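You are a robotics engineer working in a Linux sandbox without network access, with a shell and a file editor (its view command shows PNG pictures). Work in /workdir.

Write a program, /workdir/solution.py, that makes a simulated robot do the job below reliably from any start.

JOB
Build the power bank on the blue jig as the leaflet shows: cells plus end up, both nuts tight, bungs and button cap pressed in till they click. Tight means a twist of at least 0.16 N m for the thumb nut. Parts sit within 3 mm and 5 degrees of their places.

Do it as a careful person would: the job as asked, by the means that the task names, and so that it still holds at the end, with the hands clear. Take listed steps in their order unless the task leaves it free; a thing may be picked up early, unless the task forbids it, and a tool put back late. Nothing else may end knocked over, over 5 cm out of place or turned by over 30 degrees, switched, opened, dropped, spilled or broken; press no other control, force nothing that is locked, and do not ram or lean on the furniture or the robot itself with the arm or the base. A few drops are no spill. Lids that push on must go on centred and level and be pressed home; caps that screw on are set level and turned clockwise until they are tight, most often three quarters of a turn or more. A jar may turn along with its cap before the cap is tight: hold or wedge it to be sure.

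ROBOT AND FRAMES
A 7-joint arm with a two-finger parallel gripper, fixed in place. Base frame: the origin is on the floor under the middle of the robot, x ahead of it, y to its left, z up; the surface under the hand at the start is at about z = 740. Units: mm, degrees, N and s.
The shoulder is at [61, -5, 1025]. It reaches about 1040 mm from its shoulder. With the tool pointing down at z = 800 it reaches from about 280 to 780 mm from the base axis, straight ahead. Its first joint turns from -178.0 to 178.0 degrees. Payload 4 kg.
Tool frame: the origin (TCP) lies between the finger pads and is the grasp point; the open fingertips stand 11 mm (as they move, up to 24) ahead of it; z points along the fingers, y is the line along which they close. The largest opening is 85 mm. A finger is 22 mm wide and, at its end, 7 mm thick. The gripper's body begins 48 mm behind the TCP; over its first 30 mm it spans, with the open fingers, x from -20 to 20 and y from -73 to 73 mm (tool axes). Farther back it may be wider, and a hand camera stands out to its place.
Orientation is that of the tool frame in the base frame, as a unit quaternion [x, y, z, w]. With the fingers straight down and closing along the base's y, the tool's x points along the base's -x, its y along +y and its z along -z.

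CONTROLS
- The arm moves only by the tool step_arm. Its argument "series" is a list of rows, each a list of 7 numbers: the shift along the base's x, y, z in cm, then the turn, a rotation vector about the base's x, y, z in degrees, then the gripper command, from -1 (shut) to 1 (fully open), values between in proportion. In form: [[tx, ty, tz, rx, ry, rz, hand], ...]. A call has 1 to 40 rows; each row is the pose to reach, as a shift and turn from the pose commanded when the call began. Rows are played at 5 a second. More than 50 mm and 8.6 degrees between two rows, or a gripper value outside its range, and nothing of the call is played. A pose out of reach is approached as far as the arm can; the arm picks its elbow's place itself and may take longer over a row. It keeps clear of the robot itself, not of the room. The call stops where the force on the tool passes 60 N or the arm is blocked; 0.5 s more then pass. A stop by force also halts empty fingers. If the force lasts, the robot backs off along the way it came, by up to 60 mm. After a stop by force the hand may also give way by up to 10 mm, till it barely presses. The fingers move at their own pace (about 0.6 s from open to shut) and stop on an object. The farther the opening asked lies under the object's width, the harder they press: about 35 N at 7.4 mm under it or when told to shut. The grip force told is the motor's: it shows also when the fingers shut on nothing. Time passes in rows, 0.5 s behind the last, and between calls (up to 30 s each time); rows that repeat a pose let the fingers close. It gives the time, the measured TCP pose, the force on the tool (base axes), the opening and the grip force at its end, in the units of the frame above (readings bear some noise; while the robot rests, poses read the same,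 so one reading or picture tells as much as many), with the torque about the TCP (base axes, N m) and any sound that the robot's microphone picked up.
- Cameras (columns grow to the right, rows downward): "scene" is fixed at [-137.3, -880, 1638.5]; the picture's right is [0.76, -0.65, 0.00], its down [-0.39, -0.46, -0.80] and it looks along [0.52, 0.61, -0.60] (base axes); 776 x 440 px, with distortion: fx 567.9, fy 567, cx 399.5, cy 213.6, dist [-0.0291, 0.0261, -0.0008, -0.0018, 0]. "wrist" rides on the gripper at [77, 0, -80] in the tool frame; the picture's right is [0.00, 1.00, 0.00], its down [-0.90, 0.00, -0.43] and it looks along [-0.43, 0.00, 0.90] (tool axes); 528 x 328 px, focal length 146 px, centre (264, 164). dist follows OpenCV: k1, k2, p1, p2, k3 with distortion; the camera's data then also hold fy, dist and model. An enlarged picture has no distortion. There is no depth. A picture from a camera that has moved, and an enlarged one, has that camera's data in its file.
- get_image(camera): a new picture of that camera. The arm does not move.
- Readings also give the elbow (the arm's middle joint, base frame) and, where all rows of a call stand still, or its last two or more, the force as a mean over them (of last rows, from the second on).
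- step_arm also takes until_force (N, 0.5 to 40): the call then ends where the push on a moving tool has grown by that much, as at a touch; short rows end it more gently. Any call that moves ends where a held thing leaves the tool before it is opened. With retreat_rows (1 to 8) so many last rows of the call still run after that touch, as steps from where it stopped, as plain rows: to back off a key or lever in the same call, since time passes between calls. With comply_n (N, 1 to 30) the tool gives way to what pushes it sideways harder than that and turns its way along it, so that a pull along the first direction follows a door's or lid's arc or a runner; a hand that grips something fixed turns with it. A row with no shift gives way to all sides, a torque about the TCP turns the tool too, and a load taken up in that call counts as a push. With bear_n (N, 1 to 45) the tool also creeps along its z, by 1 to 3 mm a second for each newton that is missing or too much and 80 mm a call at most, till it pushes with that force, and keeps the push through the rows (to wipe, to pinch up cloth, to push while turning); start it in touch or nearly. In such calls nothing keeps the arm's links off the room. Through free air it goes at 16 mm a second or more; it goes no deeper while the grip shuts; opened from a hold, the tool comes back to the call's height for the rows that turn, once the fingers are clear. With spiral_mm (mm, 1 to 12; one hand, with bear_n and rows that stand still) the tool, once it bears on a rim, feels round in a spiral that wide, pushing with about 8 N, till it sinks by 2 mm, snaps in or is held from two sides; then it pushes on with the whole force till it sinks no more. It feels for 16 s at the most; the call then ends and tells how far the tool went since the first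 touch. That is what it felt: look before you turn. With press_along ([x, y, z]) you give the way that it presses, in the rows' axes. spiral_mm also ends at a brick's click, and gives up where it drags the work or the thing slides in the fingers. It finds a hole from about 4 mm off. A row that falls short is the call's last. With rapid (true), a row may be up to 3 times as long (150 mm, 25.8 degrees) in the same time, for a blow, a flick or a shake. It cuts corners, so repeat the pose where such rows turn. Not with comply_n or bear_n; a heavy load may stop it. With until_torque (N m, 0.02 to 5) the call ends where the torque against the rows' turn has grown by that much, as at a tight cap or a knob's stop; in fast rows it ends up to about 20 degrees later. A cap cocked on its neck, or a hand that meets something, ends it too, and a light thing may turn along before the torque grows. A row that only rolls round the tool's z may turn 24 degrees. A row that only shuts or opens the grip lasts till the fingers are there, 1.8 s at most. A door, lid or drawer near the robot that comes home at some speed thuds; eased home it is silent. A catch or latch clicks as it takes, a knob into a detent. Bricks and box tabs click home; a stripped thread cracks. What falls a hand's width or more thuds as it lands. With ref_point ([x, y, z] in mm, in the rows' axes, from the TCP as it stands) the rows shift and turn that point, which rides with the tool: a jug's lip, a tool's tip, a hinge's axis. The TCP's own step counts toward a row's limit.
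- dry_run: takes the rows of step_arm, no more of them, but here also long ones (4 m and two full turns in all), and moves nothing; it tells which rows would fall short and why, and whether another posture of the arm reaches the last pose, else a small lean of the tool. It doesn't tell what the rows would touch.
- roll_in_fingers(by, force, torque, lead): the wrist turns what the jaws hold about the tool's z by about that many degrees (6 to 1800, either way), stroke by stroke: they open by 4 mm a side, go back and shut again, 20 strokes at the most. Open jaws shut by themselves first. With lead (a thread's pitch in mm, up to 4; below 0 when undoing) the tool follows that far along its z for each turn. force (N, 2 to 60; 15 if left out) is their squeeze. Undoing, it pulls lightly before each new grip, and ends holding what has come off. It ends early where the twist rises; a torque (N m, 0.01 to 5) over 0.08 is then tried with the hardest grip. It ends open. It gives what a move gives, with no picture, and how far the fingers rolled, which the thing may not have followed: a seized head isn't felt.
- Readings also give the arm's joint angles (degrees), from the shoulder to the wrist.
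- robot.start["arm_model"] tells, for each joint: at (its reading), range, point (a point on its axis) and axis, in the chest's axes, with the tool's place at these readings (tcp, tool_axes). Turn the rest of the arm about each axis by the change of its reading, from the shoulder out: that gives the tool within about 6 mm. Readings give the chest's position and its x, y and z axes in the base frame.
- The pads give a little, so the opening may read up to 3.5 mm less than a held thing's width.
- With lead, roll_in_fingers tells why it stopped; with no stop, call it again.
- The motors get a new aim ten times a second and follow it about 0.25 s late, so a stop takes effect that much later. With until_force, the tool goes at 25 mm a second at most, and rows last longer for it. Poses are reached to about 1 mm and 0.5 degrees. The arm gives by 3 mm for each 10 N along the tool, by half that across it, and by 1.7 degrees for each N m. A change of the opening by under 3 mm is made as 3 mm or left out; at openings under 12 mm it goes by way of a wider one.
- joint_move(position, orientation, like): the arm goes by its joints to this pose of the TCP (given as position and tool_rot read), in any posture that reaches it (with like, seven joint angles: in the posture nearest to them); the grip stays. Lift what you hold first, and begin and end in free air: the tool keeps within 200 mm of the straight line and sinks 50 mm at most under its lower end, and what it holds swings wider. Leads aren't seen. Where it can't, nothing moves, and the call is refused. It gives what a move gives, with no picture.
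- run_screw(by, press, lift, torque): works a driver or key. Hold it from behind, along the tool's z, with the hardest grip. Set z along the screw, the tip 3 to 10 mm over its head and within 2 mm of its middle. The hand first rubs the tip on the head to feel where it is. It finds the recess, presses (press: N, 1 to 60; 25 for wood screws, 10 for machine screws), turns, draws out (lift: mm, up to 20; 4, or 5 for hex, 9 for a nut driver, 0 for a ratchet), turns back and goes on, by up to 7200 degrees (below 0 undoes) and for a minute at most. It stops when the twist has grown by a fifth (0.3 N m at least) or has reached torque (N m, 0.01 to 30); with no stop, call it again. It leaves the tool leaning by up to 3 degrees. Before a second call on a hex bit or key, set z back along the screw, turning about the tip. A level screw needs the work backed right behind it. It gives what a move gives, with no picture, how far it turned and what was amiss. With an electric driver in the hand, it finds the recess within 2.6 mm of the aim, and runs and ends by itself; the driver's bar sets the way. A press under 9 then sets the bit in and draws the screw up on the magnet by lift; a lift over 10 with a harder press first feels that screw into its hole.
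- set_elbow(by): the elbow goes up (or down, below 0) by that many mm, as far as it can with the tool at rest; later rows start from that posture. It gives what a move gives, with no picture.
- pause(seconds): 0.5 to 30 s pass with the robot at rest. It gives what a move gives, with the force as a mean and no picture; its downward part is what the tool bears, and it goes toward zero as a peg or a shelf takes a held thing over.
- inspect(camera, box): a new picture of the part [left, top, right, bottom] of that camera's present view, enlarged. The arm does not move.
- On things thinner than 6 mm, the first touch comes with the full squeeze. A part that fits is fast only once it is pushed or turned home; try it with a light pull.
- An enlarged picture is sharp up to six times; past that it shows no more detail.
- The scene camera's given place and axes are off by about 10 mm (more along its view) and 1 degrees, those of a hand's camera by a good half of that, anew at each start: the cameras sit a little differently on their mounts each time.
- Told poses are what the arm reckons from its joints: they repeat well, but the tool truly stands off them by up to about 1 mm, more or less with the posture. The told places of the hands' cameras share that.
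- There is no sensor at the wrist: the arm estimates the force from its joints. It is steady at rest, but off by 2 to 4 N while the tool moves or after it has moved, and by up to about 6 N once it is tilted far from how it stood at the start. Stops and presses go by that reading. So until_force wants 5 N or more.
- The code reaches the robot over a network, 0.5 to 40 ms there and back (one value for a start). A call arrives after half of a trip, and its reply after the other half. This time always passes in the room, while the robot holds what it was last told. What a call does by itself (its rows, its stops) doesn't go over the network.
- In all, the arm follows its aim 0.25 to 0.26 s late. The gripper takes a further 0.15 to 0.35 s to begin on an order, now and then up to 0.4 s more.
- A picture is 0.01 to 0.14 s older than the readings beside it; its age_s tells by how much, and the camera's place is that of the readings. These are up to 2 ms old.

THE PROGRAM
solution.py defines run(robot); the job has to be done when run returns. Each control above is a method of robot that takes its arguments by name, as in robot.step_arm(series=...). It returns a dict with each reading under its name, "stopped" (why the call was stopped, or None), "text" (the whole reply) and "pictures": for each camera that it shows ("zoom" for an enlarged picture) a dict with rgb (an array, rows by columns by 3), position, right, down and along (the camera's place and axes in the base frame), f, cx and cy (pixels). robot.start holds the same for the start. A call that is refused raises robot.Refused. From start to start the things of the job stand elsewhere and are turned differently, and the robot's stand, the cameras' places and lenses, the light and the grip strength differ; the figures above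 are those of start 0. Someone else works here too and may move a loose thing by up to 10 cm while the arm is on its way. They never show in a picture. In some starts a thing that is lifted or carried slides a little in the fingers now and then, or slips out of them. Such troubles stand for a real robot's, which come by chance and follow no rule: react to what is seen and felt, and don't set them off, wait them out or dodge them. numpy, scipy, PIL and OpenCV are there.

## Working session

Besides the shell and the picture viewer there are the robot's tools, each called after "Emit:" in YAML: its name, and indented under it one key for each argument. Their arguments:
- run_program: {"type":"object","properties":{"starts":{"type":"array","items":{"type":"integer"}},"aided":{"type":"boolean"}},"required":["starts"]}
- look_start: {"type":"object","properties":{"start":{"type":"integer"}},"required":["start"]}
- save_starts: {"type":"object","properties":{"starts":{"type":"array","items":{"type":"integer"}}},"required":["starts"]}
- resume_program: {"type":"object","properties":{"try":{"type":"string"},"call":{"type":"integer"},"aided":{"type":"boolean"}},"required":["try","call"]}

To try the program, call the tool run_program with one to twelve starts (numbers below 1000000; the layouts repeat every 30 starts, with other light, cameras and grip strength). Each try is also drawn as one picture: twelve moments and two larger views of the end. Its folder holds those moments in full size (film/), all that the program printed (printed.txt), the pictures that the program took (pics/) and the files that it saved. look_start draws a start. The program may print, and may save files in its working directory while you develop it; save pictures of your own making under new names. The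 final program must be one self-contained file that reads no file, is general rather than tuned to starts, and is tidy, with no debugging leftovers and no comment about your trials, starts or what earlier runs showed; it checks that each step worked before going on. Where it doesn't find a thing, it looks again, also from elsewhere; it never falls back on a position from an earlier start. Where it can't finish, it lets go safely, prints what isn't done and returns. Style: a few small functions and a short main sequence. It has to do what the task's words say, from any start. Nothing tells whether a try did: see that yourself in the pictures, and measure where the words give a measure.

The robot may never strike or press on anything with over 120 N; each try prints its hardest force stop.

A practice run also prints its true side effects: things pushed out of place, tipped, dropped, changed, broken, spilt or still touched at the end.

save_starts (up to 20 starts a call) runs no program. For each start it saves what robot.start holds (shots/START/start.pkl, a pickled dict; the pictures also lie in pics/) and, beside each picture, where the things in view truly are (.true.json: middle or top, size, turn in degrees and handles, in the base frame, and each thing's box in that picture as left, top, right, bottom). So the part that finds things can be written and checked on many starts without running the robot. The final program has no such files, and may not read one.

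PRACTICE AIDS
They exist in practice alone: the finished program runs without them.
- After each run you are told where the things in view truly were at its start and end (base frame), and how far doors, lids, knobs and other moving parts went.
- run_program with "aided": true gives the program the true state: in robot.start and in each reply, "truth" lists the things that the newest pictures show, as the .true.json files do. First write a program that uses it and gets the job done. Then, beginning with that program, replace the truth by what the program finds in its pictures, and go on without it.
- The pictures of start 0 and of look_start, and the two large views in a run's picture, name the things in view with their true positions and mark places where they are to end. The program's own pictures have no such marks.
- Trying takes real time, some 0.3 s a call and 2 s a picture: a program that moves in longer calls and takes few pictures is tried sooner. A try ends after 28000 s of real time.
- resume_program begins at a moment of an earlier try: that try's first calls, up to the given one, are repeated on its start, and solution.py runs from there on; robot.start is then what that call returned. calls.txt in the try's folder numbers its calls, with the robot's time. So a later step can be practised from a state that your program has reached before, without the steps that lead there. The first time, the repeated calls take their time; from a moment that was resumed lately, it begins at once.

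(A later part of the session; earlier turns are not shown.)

View /tmp/m.png

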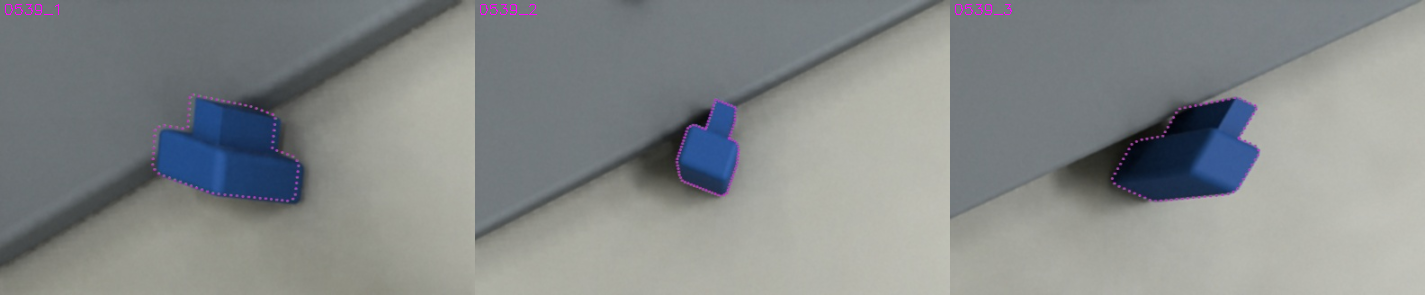

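```bash
cd /workdir && wc -l src/*.py && cat src/00_head.py src/05_dbg.py src/10_geom.py src/20_arm.py
```

```text
   23 src/00_head.py
    1 src/05_dbg.py
   77 src/10_geom.py
  206 src/20_arm.py
  159 src/25_kinds.py
  172 src/30_view.py
  190 src/40_find.py
  209 src/50_bench.py
  139 src/60_plan.py
  276 src/70_work.py
 1452 total
"""Builds the power bank on its jig.

The hand camera surveys the table, and models of the parts are fitted to the edges in its
pictures. Each part is looked at closely, taken with a grip that suits both its spot and its
seat, measured in the hand, put in by feel and checked. Units: mm, degrees and N; poses are
4 x 4 matrices in the base frame.
"""
from copy import copy
from dataclasses import dataclass, field
from functools import lru_cache
from itertools import islice, product

import cv2
import numpy as np
from numpy.linalg import inv, norm
from scipy.spatial import ConvexHull
from scipy.spatial.transform import Rotation


class Trouble(Exception):
    """A step did not work."""


from devlog import say, show, desc, checkpoint  # DBG
# ---------------------------------------------------------------- geometry

UP = np.array([0.0, 0.0, 1.0])


def frame(place=(0, 0, 0), turn=(0, 0, 0)):
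    """A pose from a place and a rotation vector."""
    pose = np.eye(4)
    pose[:3, :3] = Rotation.from_rotvec(turn, degrees=True).as_matrix()
    pose[:3, 3] = place
    return pose


def carry(pose, points):
    return np.asarray(points, float) @ pose[:3, :3].T + pose[:3, 3]


def nudged(pose, shift=(0, 0, 0), turn=(0, 0, 0)):
    """The pose shifted, and turned about its own origin, both in the base's axes."""
    out = frame(pose[:3, 3] + shift, turn)
    out[:3, :3] = out[:3, :3] @ pose[:3, :3]
    return out


def turn_between(start, end):
    return Rotation.from_matrix(end[:3, :3] @ start[:3, :3].T).as_rotvec(degrees=True)


def shift_between(start, end):
    return end[:3, 3] - start[:3, 3]


def blend(start, end, share):
    return nudged(start, share * shift_between(start, end), share * turn_between(start, end))


def heading(vector):
    return np.degrees(np.arctan2(vector[..., 1], vector[..., 0]))


def wrapped(degrees):
    return (degrees + 180) % 360 - 180


def angle(a, b):
    return np.degrees(np.arccos(np.clip(a @ b / norm(a) / norm(b), -1, 1)))


def ring(length, width, radius, z, x=0.0, y=0.0):
    """A level rectangle with rounded corners."""
    quarter = np.repeat(np.arange(4), 7)
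    a = (quarter + np.tile(np.linspace(0, 1, 7), 4)) * np.pi / 2
    centres = np.array([(1, 1), (-1, 1), (-1, -1), (1, -1)])[quarter] * (
        length / 2 - radius, width / 2 - radius)
    return np.c_[centres + radius * np.c_[np.cos(a), np.sin(a)] + (x, y), np.full(28, z)]


def circle(diameter, z, x=0.0, y=0.0):
    return ring(diameter, diameter, diameter / 2, z, x, y)


def block(length, width, radius, low, high, x=0.0, y=0.0, bevel=0.0):
    """The corners of a convex body with a rounded footprint and bevelled rims."""
    inner = (length - 2 * bevel, width - 2 * bevel, max(radius - bevel, 0))
    return np.vstack([ring(*inner, low, x, y), ring(length, width, radius, low + bevel, x, y),
                      ring(length, width, radius, high - bevel, x, y), ring(*inner, high, x, y)])


def faces(solid):
    """The planes that bound a convex body."""
    return np.unique(ConvexHull(solid).equations.round(5), axis=0)


def drum(diameter, low, high, x=0.0, y=0.0, bevel=0.0):
    return block(diameter, diameter, diameter / 2, low, high, x, y, bevel)


# ---------------------------------------------------------------- the arm

SHOULDER = np.array([60.0, 0.0, 1025.0])
UPPER_ARM, FOREARM, WRIST_TO_TCP, LONGEST = 420.8, 314.3, 310.0, 716.0
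WIDEST = 85.0


def tool_pose(place, yaw, lean=0.0):
    """Fingers down, the camera's side heading `yaw`, the fingers leaning to that side."""
    return frame(place, (0, 0, yaw)) @ frame(turn=(180, 0, 0)) @ frame(turn=(0, lean, 0))


def bearing(place):
    return heading(place - SHOULDER)


def twist(tool):
    """How far the camera's side is turned from facing away from the robot."""
    return wrapped(heading(tool[..., :3, 1]) + 90 - bearing(tool[..., :3, 3]))


def wrist(tool):
    return tool[..., :3, 3] - WRIST_TO_TCP * tool[..., :3, 2] - SHOULDER


def posture(tools):
    """The joint angles for each pose, with the elbow straight up and the forearm least rolled."""
    at = wrist(tools)
    reach = ((at ** 2).sum(-1) - UPPER_ARM ** 2 - FOREARM ** 2) / (2 * UPPER_ARM * FOREARM)
    base, elbow = np.arctan2(at[..., 1], at[..., 0]), np.arccos(reach.clip(-1, 1))
    shoulder = (np.arctan2(norm(at[..., :2], axis=-1), at[..., 2])
                - np.arctan2(FOREARM * np.sin(elbow), UPPER_ARM + FOREARM * np.cos(elbow)))
    forearm = Rotation.from_euler("ZY", np.stack([base, shoulder + elbow], -1)).as_matrix()
    hand = (tools[..., :3, :3].swapaxes(-1, -2) @ forearm).T
    side = np.copysign(1, hand[0, 2])
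    return np.degrees([base, shoulder, 0 * base, elbow, -np.arctan2(side * hand[1, 2], side * hand[0, 2]),
                       side * np.arccos(hand[2, 2].clip(-1, 1)),
                       np.arctan2(side * hand[2, 1], side * hand[2, 0])])


def tool_at(joints):
    """The tool's pose at these joint angles."""
    pose = frame(SHOULDER, UP * joints[0])
    for bend, length, roll in zip(joints[1::2], (UPPER_ARM, FOREARM, WRIST_TO_TCP), joints[2::2]):
        pose = pose @ frame(turn=(0, bend, 0)) @ frame(UP * length, -UP * roll)
    return pose @ frame(turn=UP * 180)


def strain(tools):
    """How near each pose is to the arm's limits: 0 is easy, 1 and more is out of reach."""
    at, (*_, elbow, _, bend, spin) = wrist(tools), abs(posture(tools))
    return np.max([(norm(at + 40 * UP, axis=-1) - 675) / 40, (220 - norm(at[..., :2], axis=-1)) / 100,
                   (elbow - 130) / 10, (bend - 95) / 15, (30 - bend) / 20, (spin - 120) / 50],
                  axis=0).clip(0)


def drawn_in(tool, out):
    """The pose moved toward the robot until it is within reach and no farther out than `out`."""
    at, place = wrist(tool), tool[:3, 3] - SHOULDER
    excess = max(norm(at[:2]) - np.sqrt(max(LONGEST ** 2 - at[2] ** 2, 0)), norm(place[:2]) - out, 0)
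    return nudged(tool, -excess * place * (1, 1, 0) / norm(place[:2]))


def climb(tool, points, level, far):
    """Poses that take these points in the tool frame up to `level`; for a far way, also
    in from the table's far side."""
    rises = np.linspace(0, max(0, level - carry(tool, points)[:, 2].min()), 4)[1:]
    poses = [drawn_in(nudged(tool, UP * rise), np.inf) for rise in rises]
    return poses + [drawn_in(poses[-1], 630)] * bool(far)


def fingertips(opening):
    """How far the fingertips stand ahead of the TCP."""
    return np.sqrt(57.15 ** 2 - (opening / 2 - 6) ** 2) - 32.55


def hand_boxes(opening):
    """The hand as boxes in the tool frame, each by its least and greatest corner."""
    half, tip = opening / 2, fingertips(opening)
    finger = [((-11, half, tip - 38), (11, half + 7, tip)),
              ((-8, half + 7, tip - 38), (8, half + 14, tip - 5)),
              ((-14, half, tip - 52), (14, half + 30, tip - 36)),
              ((-19, 0.5 * half + 3, -90), (19, 64 + 0.22 * half, tip - 48))]
    pairs = [box for (x0, y0, z0), (x1, y1, z1) in finger
             for box in (((x0, y0, z0), (x1, y1, z1)), ((x0, -y1, z0), (x1, -y0, z1)))]
    body = [((-20, -42, -100), (20, 42, -48)), ((-45, -45, -350), (45, 45, -100)),
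            ((62, -15, -120), (99, 15, -81)), ((-53, -20, -130), (-20, 20, -84)),
            ((35, -8, -135), (62, 8, -105)), ((35, -48, -180), (82, 48, -135))]
    return np.array(pairs + body, float)


@lru_cache
def hand_points(*openings):
    """Points all over the hand at these openings, those of the fingers first."""
    points = []
    for k, boxes in enumerate(zip(*map(hand_boxes, openings))):
        for low, high in np.unique(boxes, axis=0):
            counts = ((high - low) / (3.5 if k < 4 else 4.8 if low[2] > -200 else 14)).astype(int) + 2
            grid = np.array(list(product(*map(np.linspace, low, high, counts))))
            points.append(grid[(np.isclose(grid, low) | np.isclose(grid, high)).any(1)])
    return np.vstack(points).astype(np.float32)


class Arm:
    """Moves the robot by absolute poses and keeps its latest readings."""

    def __init__(self, robot):
        self.robot, self.asked, self.sounds = robot, WIDEST, []
        self.note(robot.start)

    def note(self, reply, aim=None):
        """Takes over the readings; `aim` is the pose commanded, where that is known."""
        self.reply, self.opening = reply, reply["opening"]
        self.sounds += [reply.get("heard")]
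        self.pose = frame(reply["position"],
                          Rotation.from_quat(reply["tool_rot"]).as_rotvec(degrees=True))
        lost = aim is None or norm(shift_between(aim, self.pose)) > 1.2
        self.aim = self.pose if lost else blend(aim, self.pose, 0.25)
        return reply

    @property
    def gripping(self):
        return self.opening > self.asked + min(1 + self.asked, 3)

    def near(self, pose):
        return norm(shift_between(pose, self.pose)) < 5 and norm(turn_between(pose, self.pose)) < 3

    def move(self, *poses, opening=None, step=40.0, rest=1, **stops):
        """Goes through the poses in straight rows, until it falls short or is stopped;
        returns why it was stopped."""
        self.asked = self.asked if opening is None else float(np.clip(opening, 0, WIDEST))
        path = [self.aim]
        for pose in poses:
            start = path[-1]
            count = int(max(norm(shift_between(start, pose)) / step,
                            norm(turn_between(start, pose)) / 8) + 0.999)
            path += [blend(start, pose, (k + 1) / count) for k in range(count)]
        path = path[1:] + path[-1:] * max(rest, len(path) == 1)
        start, size = self.aim, 40 if stops else 20
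        for first in range(0, len(path), size):
            part = path[first:first + size]
            rows = [[*(shift_between(start, pose) / 10), *turn_between(start, pose),
                     2 * self.asked / WIDEST - 1] for pose in part]
            reply = self.robot.step_arm(series=np.array(rows).tolist(), **stops)
            start = part[-1]
            self.note(reply, None if reply["stopped"] else start)
            if reply["stopped"] or not self.near(start):
                return reply["stopped"]

    def go(self, *poses, **options):
        """A move through free air."""
        if self.move(*poses, **options):
            raise Trouble(self.reply["stopped"].split(";")[0])

    def travel(self, goal, points, level, opening=None):
        """Goes to a pose while these points of the hand and its load pass above `level`.
        If the arm doesn't get there, or only in a contorted way, it takes a fresh posture."""
        rise, fall = (climb(pose, points, level, norm(shift_between(self.aim, goal)[:2]) > 150)
                      for pose in (self.aim, goal))
        self.go(*rise, *self.arc(rise[-1], fall[-1]), *fall[::-1], goal, opening=opening)
        if not self.near(goal) or abs(self.reply["joint angles"] - posture(goal)).max() > 50:
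            say("astray", self.reply["joint angles"], posture(goal), shift_between(goal, self.pose))  # DBG
            rise, fall = (climb(pose, points, level + 30, True) for pose in (self.aim, goal))
            self.go(*rise)
            self.unwind(fall[-1], points, level + 30)
            self.go(*fall[::-1], goal)
            if not self.near(goal):
                raise Trouble("a place was out of reach")

    def arc(self, *ends):
        """Poses from one to another that lead round the robot's base and don't wind up the wrist."""
        polar = np.array([(bearing(pose[:3, 3]), norm((pose[:3, 3] - SHOULDER)[:2]), pose[2, 3],
                           twist(pose)) for pose in ends])
        last_joint = self.reply["joint angles"][-1]
        polar[0, 3] = last_joint + wrapped(polar[0, 3] - last_joint)
        tilts = [frame(turn=(0, 0, -around - turned)) @ pose
                 for pose, (around, _, _, turned) in zip(ends, polar)]
        for share in np.linspace(0, 1, int(abs(polar[1] - polar[0])[[0, 3]].max() / 15) + 2):
            around, out, z, turned = polar[0] + share * (polar[1] - polar[0])
            pose = frame(turn=(0, 0, around + turned)) @ blend(*tilts, share)
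            pose[:3, 3] = carry(frame(SHOULDER * (1, 1, 0), (0, 0, around)), (out, 0, z))
            yield drawn_in(pose, np.inf)

    def unwind(self, goal, points, level):
        """Goes by the joints, bit by bit, to the best posture for a pose high in the air."""
        start, end = np.array(self.reply["joint angles"]), posture(goal)
        count = int(max(abs(end - start) / (40, 30, 40, 30, 40, 30, 150))) + 1
        for joints in np.linspace(start, end, count + 1)[1:]:
            pose = climb(tool_at(joints), points, level, True)[-1]
            self.note(self.robot.joint_move(
                position=pose[:3, 3].tolist(), like=joints.tolist(),
                orientation=Rotation.from_matrix(pose[:3, :3]).as_quat().tolist()))
            if self.reply["stopped"]:
                raise Trouble(self.reply["stopped"].split(";")[0])

    def lower(self, tool, *heights, force=6):
        """Lowers the tool by feel through these heights above a pose, slowly near each of them;
        returns the height at which it ended."""
        path = {round(height + near, 1) for height in heights for near in range(-2, 3)
                if heights[-1] <= height + near < self.aim[2, 3] - tool[2, 3] - 0.5}
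        self.move(*(nudged(tool, UP * height) for height in sorted(path, reverse=True)),
                  step=4, until_force=force)
        say("lower", heights, "end", shift_between(tool, self.pose), bool(self.reply["stopped"]), self.reply["wrist_force"], self.reply["wrist_torque"], self.opening)  # DBG
        return self.pose[2, 3] - tool[2, 3]
```

```bash
cd /workdir && cat src/25_kinds.py src/30_view.py
```

```text
# ---------------------------------------------------------------- what the things look like

def tinted(hue, least, most=2.0):
    """Rates pixels by their hue and saturation, where the table counts as white."""
    def rate(rgb):
        red, green, blue = cv2.split(rgb)
        strength, shade = cv2.cartToPolar(red - (green + blue) / 2, 0.866 * (green - blue))
        strength /= cv2.max(cv2.max(red, green), blue) + 0.1
        return (np.clip(2 - abs(wrapped(np.degrees(shade) - hue)) / 18, 0, 1)
                * np.clip(np.minimum(strength / least - 0.5, 3 - 2 * strength / most), 0, 1))
    return rate


def dark(rgb):
    return np.clip((0.55 - cv2.max(rgb[..., 0], cv2.max(rgb[..., 1], rgb[..., 2]))) / 0.25, 0, 1)


def pale(rgb):
    return 4 * np.log(rgb[..., 1] + 0.1) - 3 * GREY(rgb)


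def circles(diameter, z, *places):
    return [circle(diameter, z, x) for x in places or (0,)]


def both_ends(height, *rings):
    """The rings on top, and the same on the underside."""
    return [*rings, *((points * (1, 1, -1) + (0, 0, height))[::-1] for points in rings)]


@dataclass(eq=False)
class Kind:
    """A model whose origin is the middle of its underside, with x along its length."""
    name: str
    colour: object                             # rates pixels; None for bare steel
    bodies: list                               # convex bodies that make its silhouette
    marks: list = field(default_factory=list)  # flat outlines, seen where they run anticlockwise
    holes: list = field(default_factory=list)  # marks that are darker within
    extras: list = field(default_factory=list)  # more bodies, that only stand in the way
    count: int = 1
    period: int = 180    # it looks the same after this turn about z; 0 if it is round
    flips: bool = False    # either end may be up
    loose: bool = True
    tumbles: tuple = ()  # the turns that lay it on the other sides that it can rest on
    floors: tuple = ()   # the heights at which other things rest on it
    grip: tuple = (0, 0, 0)  # the width to grip, and from what height to what height

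    def __post_init__(self):
        self.corners = np.vstack(self.bodies)
        self.size = np.ptp(self.corners, axis=0).tolist()
        self.middle = (self.corners.min(0) + self.corners.max(0)) / 2

    def twins(self):
        """The turns about its middle that leave it the same."""
        return np.array([frame(self.middle, (0, 0, spin)) @ frame(turn=(flip, 0, 0))
                         @ frame(-self.middle) for flip in (0, 180)[:1 + self.flips]
                         for spin in range(0, 360, self.period or 15)])

    def resting(self, turn):
        """Its pose when it is turned so and touches a level floor, its middle over the origin."""
        points, middle = carry(frame(turn=turn), self.corners), carry(frame(turn=turn), self.middle)
        return frame((-middle[0], -middle[1], -points[:, 2].min()), turn)

    def rests(self, leaning=False):
        """The ways it can rest or lean on a level floor, each with its period about the vertical."""
        if leaning:
            return [(self.resting(carry(frame(turn=UP * way), (tilt, 0, 0))), 360) for tilt in range(
                20, 90 if self.flips else 170, 25) for way in range(0, self.period or 1, 45)]
        return [(self.resting(turn), self.period if max(turn) % 180 == 0 else 180 if self.flips else 360)
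                for turn in ((0, 0, 0), *self.tumbles)]


ON_SIDE, ON_END, OVER = (90, 0, 0), (0, 90, 0), (180, 0, 0)
RODS = (-69, 69)
POCKETS = (-52.5, -31.5, -10.5, 10.5, 31.5, 52.5)
SLOTS = (-32, 32)
BLUE, GREY = tinted(219, 0.25), tinted(220, 0.06, 0.22)
SOCKETS = [block(23.5, 15.5, 0, 8, 16, 116.5, -75), block(23.5, 15.5, 0, 8, 16, 116.5, -25),
           drum(16.5, 8, 16, 116.5, 25)]
SLOPE = frame(turn=(120, 0, 0))  # the leaflet leans back; it is known by its blue panel

JIG = Kind("jig", BLUE, [block(209.2, 84.5, 0, 0, 12)], loose=False, floors=(12,),
           marks=[ring(209.2, 84.5, 0, 12), *(ring(5.4, 43.6, 0, 19.7, x) for x in (-82.1, 82.1)),
                  *(ring(29.8, 5.4, 0, 19.7, x, y) for x in (-64.6, 64.6) for y in (-19.1, 19.1)),
                  *(circle(7.6, 13.8, x, y) for x in (-95.9, 95.9) for y in (-33.4, 33.4))],
           extras=[block(36, 44, 0, 12, 21, x) for x in (-67, 67)])
TRAY = Kind("tray", GREY, [block(300, 206, 0, 0, 8)], period=360, loose=False, floors=(8, 16),
            marks=[body[-28:] for body in SOCKETS],
            holes=[ring(13, 5.6, 0, 16, 116.5, -75), ring(13, 5.6, 0, 16, 116.5, -25),
                   circle(7.4, 16, 116.5, 25)],
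            extras=SOCKETS + [drum(4, 8, 13, 60, y) for y in (-75, -25, 25, 75)])
RACK = Kind("rack", GREY, [block(200, 100, 3, 0, 25)], loose=False, floors=(8, 25))
LEAFLET = Kind("leaflet", BLUE, [carry(SLOPE, block(150, 60.3, 0, 0, 0.2, 0, 45))], period=360,
               loose=False, extras=[carry(SLOPE, block(420, 30, 0, 0, 40, 118, up))
                                    for up in range(15, 300, 30)])
CRADLE = Kind("cradle", dark, [block(158, 32, 3, 0, 10), block(152, 26, 2, 10, 24)],
              marks=circles(18.9, 24, *POCKETS), extras=[drum(5, 24, 120, x) for x in RODS],
              grip=(26, 11, 24), tumbles=[(97, 0, 0)])
CELL = Kind("cell", tinted(258, 0.16), [drum(18.2, 0, 64.5, bevel=0.7)], count=6, period=0,
            marks=[circle(15.4, 64.6), circle(7.8, 65)], grip=(18.3, 0, 64.5),
            tumbles=[ON_SIDE, OVER])
PILLAR = Kind("pillar", tinted(42, 0.3), [drum(11.6, 0, 46, bevel=0.6)], count=2, period=0,
              holes=both_ends(46, circle(6, 46)), flips=True, grip=(11.6, 0, 46), tumbles=[ON_SIDE])
BAR = Kind("contact bar", tinted(3, 0.22), [block(150, 24, 2, 0, 9)],
           marks=circles(6.2, 9, *RODS), grip=(24, 0, 9), tumbles=[OVER, ON_SIDE])
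SPACER = Kind("spacer", pale, [drum(11.7, 0, 9, bevel=0.4)], count=2, period=0, flips=True,
              marks=both_ends(9, circle(11, 9)), holes=both_ends(9, circle(6, 9)),
              grip=(11.7, 0, 9), tumbles=[ON_SIDE])
BOARD = Kind("board", tinted(148, 0.14), [block(150, 24, 1, 0, 1.8)],
             marks=circles(6.1, 1.8, *RODS), extras=[block(90, 18, 0, 1.8, 12)], grip=(24, 0, 1.8),
             tumbles=[OVER])
SLEEVE = Kind("sleeve", tinted(23, 0.3), [block(158, 32, 2.8, 0, 91)], flips=True,
              marks=both_ends(91, ring(154, 28, 1, 91)), grip=(32, 0, 91), tumbles=[ON_SIDE])
LID = Kind("lid", dark, [block(158, 32, 3, 0, 8)], grip=(32, 0, 8), tumbles=[OVER, ON_SIDE],
           marks=[*circles(6.1, 8, *RODS), circle(7.4, 8), *(ring(13.2, 5.6, 0, 8, x) for x in SLOTS)])
NUT = Kind("thumb nut", None, [drum(22.4, 0, 12, bevel=0.8)], count=2, period=0, flips=True,
           marks=both_ends(12, circle(20.8, 12)), holes=both_ends(12, circle(5.5, 12)),
           grip=(22.4, 0, 12), tumbles=[ON_SIDE])
CAP = Kind("button cap", tinted(54, 0.3), [drum(14, 6, 16.4, bevel=1.2), drum(6.9, 0, 7)],
           marks=[circle(11.6, 16.4), circle(6.9, 0)[::-1]], period=0, grip=(14, 6, 16.4),
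           tumbles=[ON_SIDE, OVER])
BUNG = Kind("bung", BLUE, [block(19, 12, 1.8, 7, 16, bevel=0.9), block(12.5, 4.7, 0, 0, 8)],
            marks=[ring(12.5, 4.7, 0, 0)[::-1]], count=2, grip=(12, 7, 16),
            tumbles=[ON_SIDE, ON_END, OVER])
FLAT = (BAR, BOARD, LID)
FINGERS = Kind("fingers", None, [carry(frame((0, y, -7.9), (90, 0, 0)), block(21.9, 38.6, 4.5, -3.25, 3.25))
                                 for y in (-46.1, 46.1)])
ROD = Kind("rod", None, [drum(5, 100, 120, bevel=0.9)], period=0)


@dataclass(eq=False)
class Thing:
    kind: Kind
    pose: np.ndarray
    score: float = 0.0
    seated: bool = False
    held: np.ndarray = None  # its pose in the tool frame while it is in the hand

    @property
    def middle(self):
        return carry(self.pose, self.kind.middle)

    def levelled(self):
        """The thing turned about its middle onto the side that is nearest to facing down."""
        up = self.pose[2, :3]
        sides = np.vstack([np.eye(3), [up * (1, 1, 0) / (norm(up[:2]) + 1e-9) * (not self.kind.period)]])
        side = max([*sides, *-sides], key=lambda side: side @ up)
        turn = Rotation.align_vectors([UP], [self.pose[:3, :3] @ side])[0].as_rotvec(degrees=True)
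        return Thing(self.kind, nudged(self.pose @ frame(self.kind.middle), turn=turn) @ frame(-self.kind.middle))

    def shifts(self):
        """The thing, and if it is long also shifted along itself, where a fit may settle apart."""
        return [Thing(self.kind, self.pose @ frame((x, 0, 0)))
                for x in ((0, -6, 6) if self.kind.size[0] > 100 else (0,))]

    def solids(self):
        return [carry(self.pose, body) for body in self.kind.bodies + self.kind.extras]


# ---------------------------------------------------------------- the hand camera

MOUNT = np.array([[0, -0.90286, -0.42993, 77], [1, 0, 0, 0],
                  [0, -0.42993, 0.90286, -80], [0, 0, 0, 1]])
FOCAL, PICTURE = 145.6, np.array([528.0, 328.0])
RIM, MARK, HOLE = range(3)


class Camera:
    """The hand camera, with its place on the hand and the colour that it gives the table."""

    def __init__(self, arm):
        self.arm, self.mount, self.white = arm, MOUNT, np.ones(3, np.float32)

    def look(self, point, width):
        """An enlarged picture that is about `width` mm wide at the point."""
        x, y, z = carry(inv(self.arm.pose @ self.mount), point)
        half = PICTURE / 2 * np.clip(width * FOCAL / z / PICTURE[0], 1 / 7, 1)
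        middle = np.clip(PICTURE / 2 + FOCAL * np.array([x, y]) / z, half, PICTURE - half)
        box = np.r_[middle - half, middle + half].tolist()
        reply = self.arm.robot.inspect(camera="wrist", box=box)
        return View(self, reply["pictures"]["zoom"])

    def station(self, point, distance, turned=0, lean=0, aside=0):
        """A tool pose within reach that has the point in clear view, that far ahead and aside."""
        poses = []
        for more in range(-60, 51, 5):
            pose = tool_pose(point, bearing(point) + turned, lean)
            outward = frame(turn=(0, 0, bearing(point)))[:3, 1]
            pose = nudged(pose, turn=-more * outward) @ frame((-70, aside, 80 - distance))
            poses.append((strain(pose) + abs(more) / 100, pose))
        return min(poses, key=lambda pair: pair[0])[1]


class View:
    """A picture with the pose of the tool that took it."""

    def __init__(self, camera, picture):
        self.camera, self.tones = camera, {}
        self.focal, self.centre = picture["f"], np.array([picture["cx"], picture["cy"]]) - 0.5
        self.rgb = cv2.GaussianBlur(picture["rgb"].astype(np.float32), (0, 0), 0.8)
        axes = np.array([picture["right"], picture["down"], picture["along"]]).T
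        self.tool = frame(camera.arm.pose[:3, 3],
                          Rotation.from_matrix(axes @ MOUNT[:3, :3].T).as_rotvec(degrees=True))
        self.screens = [faces(carry(self.tool, list(product(*box.T))))
                        for box in hand_boxes(camera.arm.opening)[:9]]

    def behind(self, solids):
        """The same view, aware that these solids hide what is behind them."""
        view = copy(self)
        view.screens = self.screens[:9] + [faces(solid) for solid in solids]
        return view

    @property
    def eye(self):
        return self.tool @ self.camera.mount

    def project(self, points):
        seen = carry(inv(self.eye), points)
        return seen[..., :2] / np.maximum(seen[..., 2:], 1) * self.focal + self.centre

    def scale(self, point):
        """Pixels to the mm at a point."""
        return self.focal / max(carry(inv(self.eye), point)[2], 1)

    def shows(self, points, margin=3):
        """Which of the points are in the picture and not hidden."""
        pixels, eye = self.project(points), self.eye[:3, 3]
        seen = (pixels > margin).all(1) & (pixels < PICTURE - 1 - margin).all(1)
        for planes in self.screens:
            slope = (points - eye) @ planes[:, :3].T + 1e-9
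            cut = (0.2 - planes[:, :3] @ eye - planes[:, 3]) / slope
            enter, leave = np.where(slope < 0, cut, 0).max(1), np.where(slope > 0, cut, 1).min(1)
            seen &= enter > np.minimum(leave, 0.99)
        return seen

    def tone(self, kind):
        """How much each pixel has the colour of this kind."""
        if kind.colour not in self.tones:
            blown = ((self.rgb.max(2) > 245) & (self.rgb.min(2) > 185))[..., None]
            self.tones[kind.colour] = kind.colour(np.where(blown, 1.3, self.rgb / self.camera.white))
        return self.tones[kind.colour]

    def outline(self, kind, pose, count):
        """Points on the model's edges, their normals in the picture, and the sorts of edge."""
        loops, rims, eye = [], len(kind.bodies), carry(inv(pose), self.eye[:3, 3])
        for k, points in enumerate(kind.bodies + kind.marks + kind.holes):
            pixels = self.project(carry(pose, points)).astype(np.float32)
            facing = np.cross(points[7] - points[0], points[14] - points[7])
            if k < rims or angle(facing, eye - points[0]) < 72:
                hull = cv2.convexHull(pixels, returnPoints=False)[:, 0]
                hull = np.r_[hull, hull[0]]
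                steps = np.diff(pixels[hull], axis=0)
                sides = np.maximum(norm(steps, axis=1), 1e-6)
                sort = RIM if k < rims else MARK if k < rims + len(kind.marks) else HOLE
                loops.append((points[hull], pixels[hull[1:]], sides,
                              steps[:, ::-1] * (1, -1) / sides[:, None], sort))
        gap = sum(loop[2].sum() for loop in loops) / count
        found = []
        for k, (points, _, sides, normals, sort) in enumerate(loops):
            ends = np.r_[0, np.cumsum(sides)]
            number = max(int(ends[-1] / gap * (2 if sort == HOLE else 1)), 6)
            along = (np.arange(number) + 0.5) * ends[-1] / number
            side = np.searchsorted(ends, along) - 1
            share = ((along - ends[side]) / sides[side])[:, None]
            spots = points[side] * (1 - share) + points[side + 1] * share
            keep = np.ones(number, bool)
            for _, corners, _, outward, _ in (loops[:k] + loops[k + 1:rims]) * (sort == RIM):
                offsets = self.project(carry(pose, spots))[:, None] - corners
                keep &= (offsets * outward).sum(2).max(1) > -0.5
            found.append((spots[keep], normals[side][keep], np.full(keep.sum(), sort)))
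        return [np.concatenate(column) for column in zip(*found)]

    def edges(self, kind, pose, reach):
        """Pairs points of the model with the picture's edges up to `reach` pixels from them."""
        points, normals, sort = self.outline(kind, pose, 160)
        seen = self.shows(carry(pose, points))
        points, normals, sort = points[seen], normals[seen], sort[seen]
        pixels = self.project(carry(pose, points))
        if not len(points):
            return points, pixels, normals, np.zeros(0)
        offsets = np.arange(-int(2 * reach) - 5, int(2 * reach) + 6) / 2
        line = (pixels[:, None] + offsets[:, None] * normals[:, None]).astype(np.float32)
        colours = sample(self.rgb, line)
        slope = norm(colours[:, 5:-3] - colours[:, 3:-5], axis=2)
        weight = slope / (slope + 0.05 * colours[:, 4:-4].mean(2) + 2)
        aside = (normals[:, None, ::-1] * (0.75, -0.75)).astype(np.float32)
        across = norm(sample(self.rgb, line + aside) - sample(self.rgb, line - aside), axis=2)
        weight /= 1 + (across[:, 4:-4] / (slope + 1e-3)) ** 2
        weight[sort == HOLE] *= (colours[:, 5:-3] > colours[:, 3:-5]).mean(2)[sort == HOLE]
        if kind.colour:
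            tone = sample(self.tone(kind), line)
            weight[sort == RIM] *= np.clip(2 * (tone[:, :-8] - tone[:, 8:]), 0.25, 1)[sort == RIM]
        offsets = offsets[5:-5]
        before, peak, after = slope[:, :-2], slope[:, 1:-1], slope[:, 2:]
        weight = weight[:, 1:-1] * ((peak >= before) & (peak > after))
        best = np.arange(len(points)), np.argmax(
            weight * np.sqrt(peak) * np.exp(-(offsets / reach) ** 2), axis=1)
        fine = (before - after)[best] / np.minimum((before - 2 * peak + after)[best], -1e-6)
        pixels += (offsets[best[1]] + np.clip(fine, -1, 1) / 4)[:, None] * normals
        return points, pixels, normals, weight[best]

    def evidence(self, kind, shrink):
        """For 16 ways of the normal, maps of the edges of each sort."""
        def small(picture):
            return cv2.resize(picture, None, fx=shrink, fy=shrink, interpolation=cv2.INTER_AREA)

        def slopes(picture):
            return [cv2.Sobel(picture, -1, x, 1 - x) / 8 for x in (1, 0)]

        rgb = small(self.rgb)
        across, down = slopes(rgb / (cv2.blur(rgb.mean(2), (3, 3))[..., None] + 40)
                              * np.float32(0.25) + np.log(rgb + 20) * np.float32(0.75))
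        xx, xy, yy = (across * across).sum(2), (across * down).sum(2), (down * down).sum(2)
        strength = np.sqrt(xx + yy)
        tone = slopes(small(self.tone(kind))) if kind.colour else None
        maps = np.zeros((3, 16, *strength.shape), np.float32)
        for way in range(16):
            c, s = np.float32(np.cos(way * np.pi / 8)), np.float32(np.sin(way * np.pi / 8))
            share = (c * c * xx + 2 * c * s * xy + s * s * yy) / (xx + yy + 1e-9)
            edge = share ** 3 * strength / (strength + 0.06)
            gate = np.clip(-6 * (c * tone[0] + s * tone[1]), 0.25, 1) if tone else 1
            rising = c * across[..., 1] + s * down[..., 1] > 0
            for sort, layer in ((RIM, edge * gate), (MARK, edge), (HOLE, edge * rising)):
                maps[sort, way] = cv2.GaussianBlur(layer, (3, 3), 0)
        return np.pad(maps, ((0, 0), (0, 0), (1, 1), (1, 1)), constant_values=0.12)


def sample(picture, places):
    return cv2.remap(picture, places, None, cv2.INTER_LINEAR, borderMode=cv2.BORDER_REPLICATE)
```

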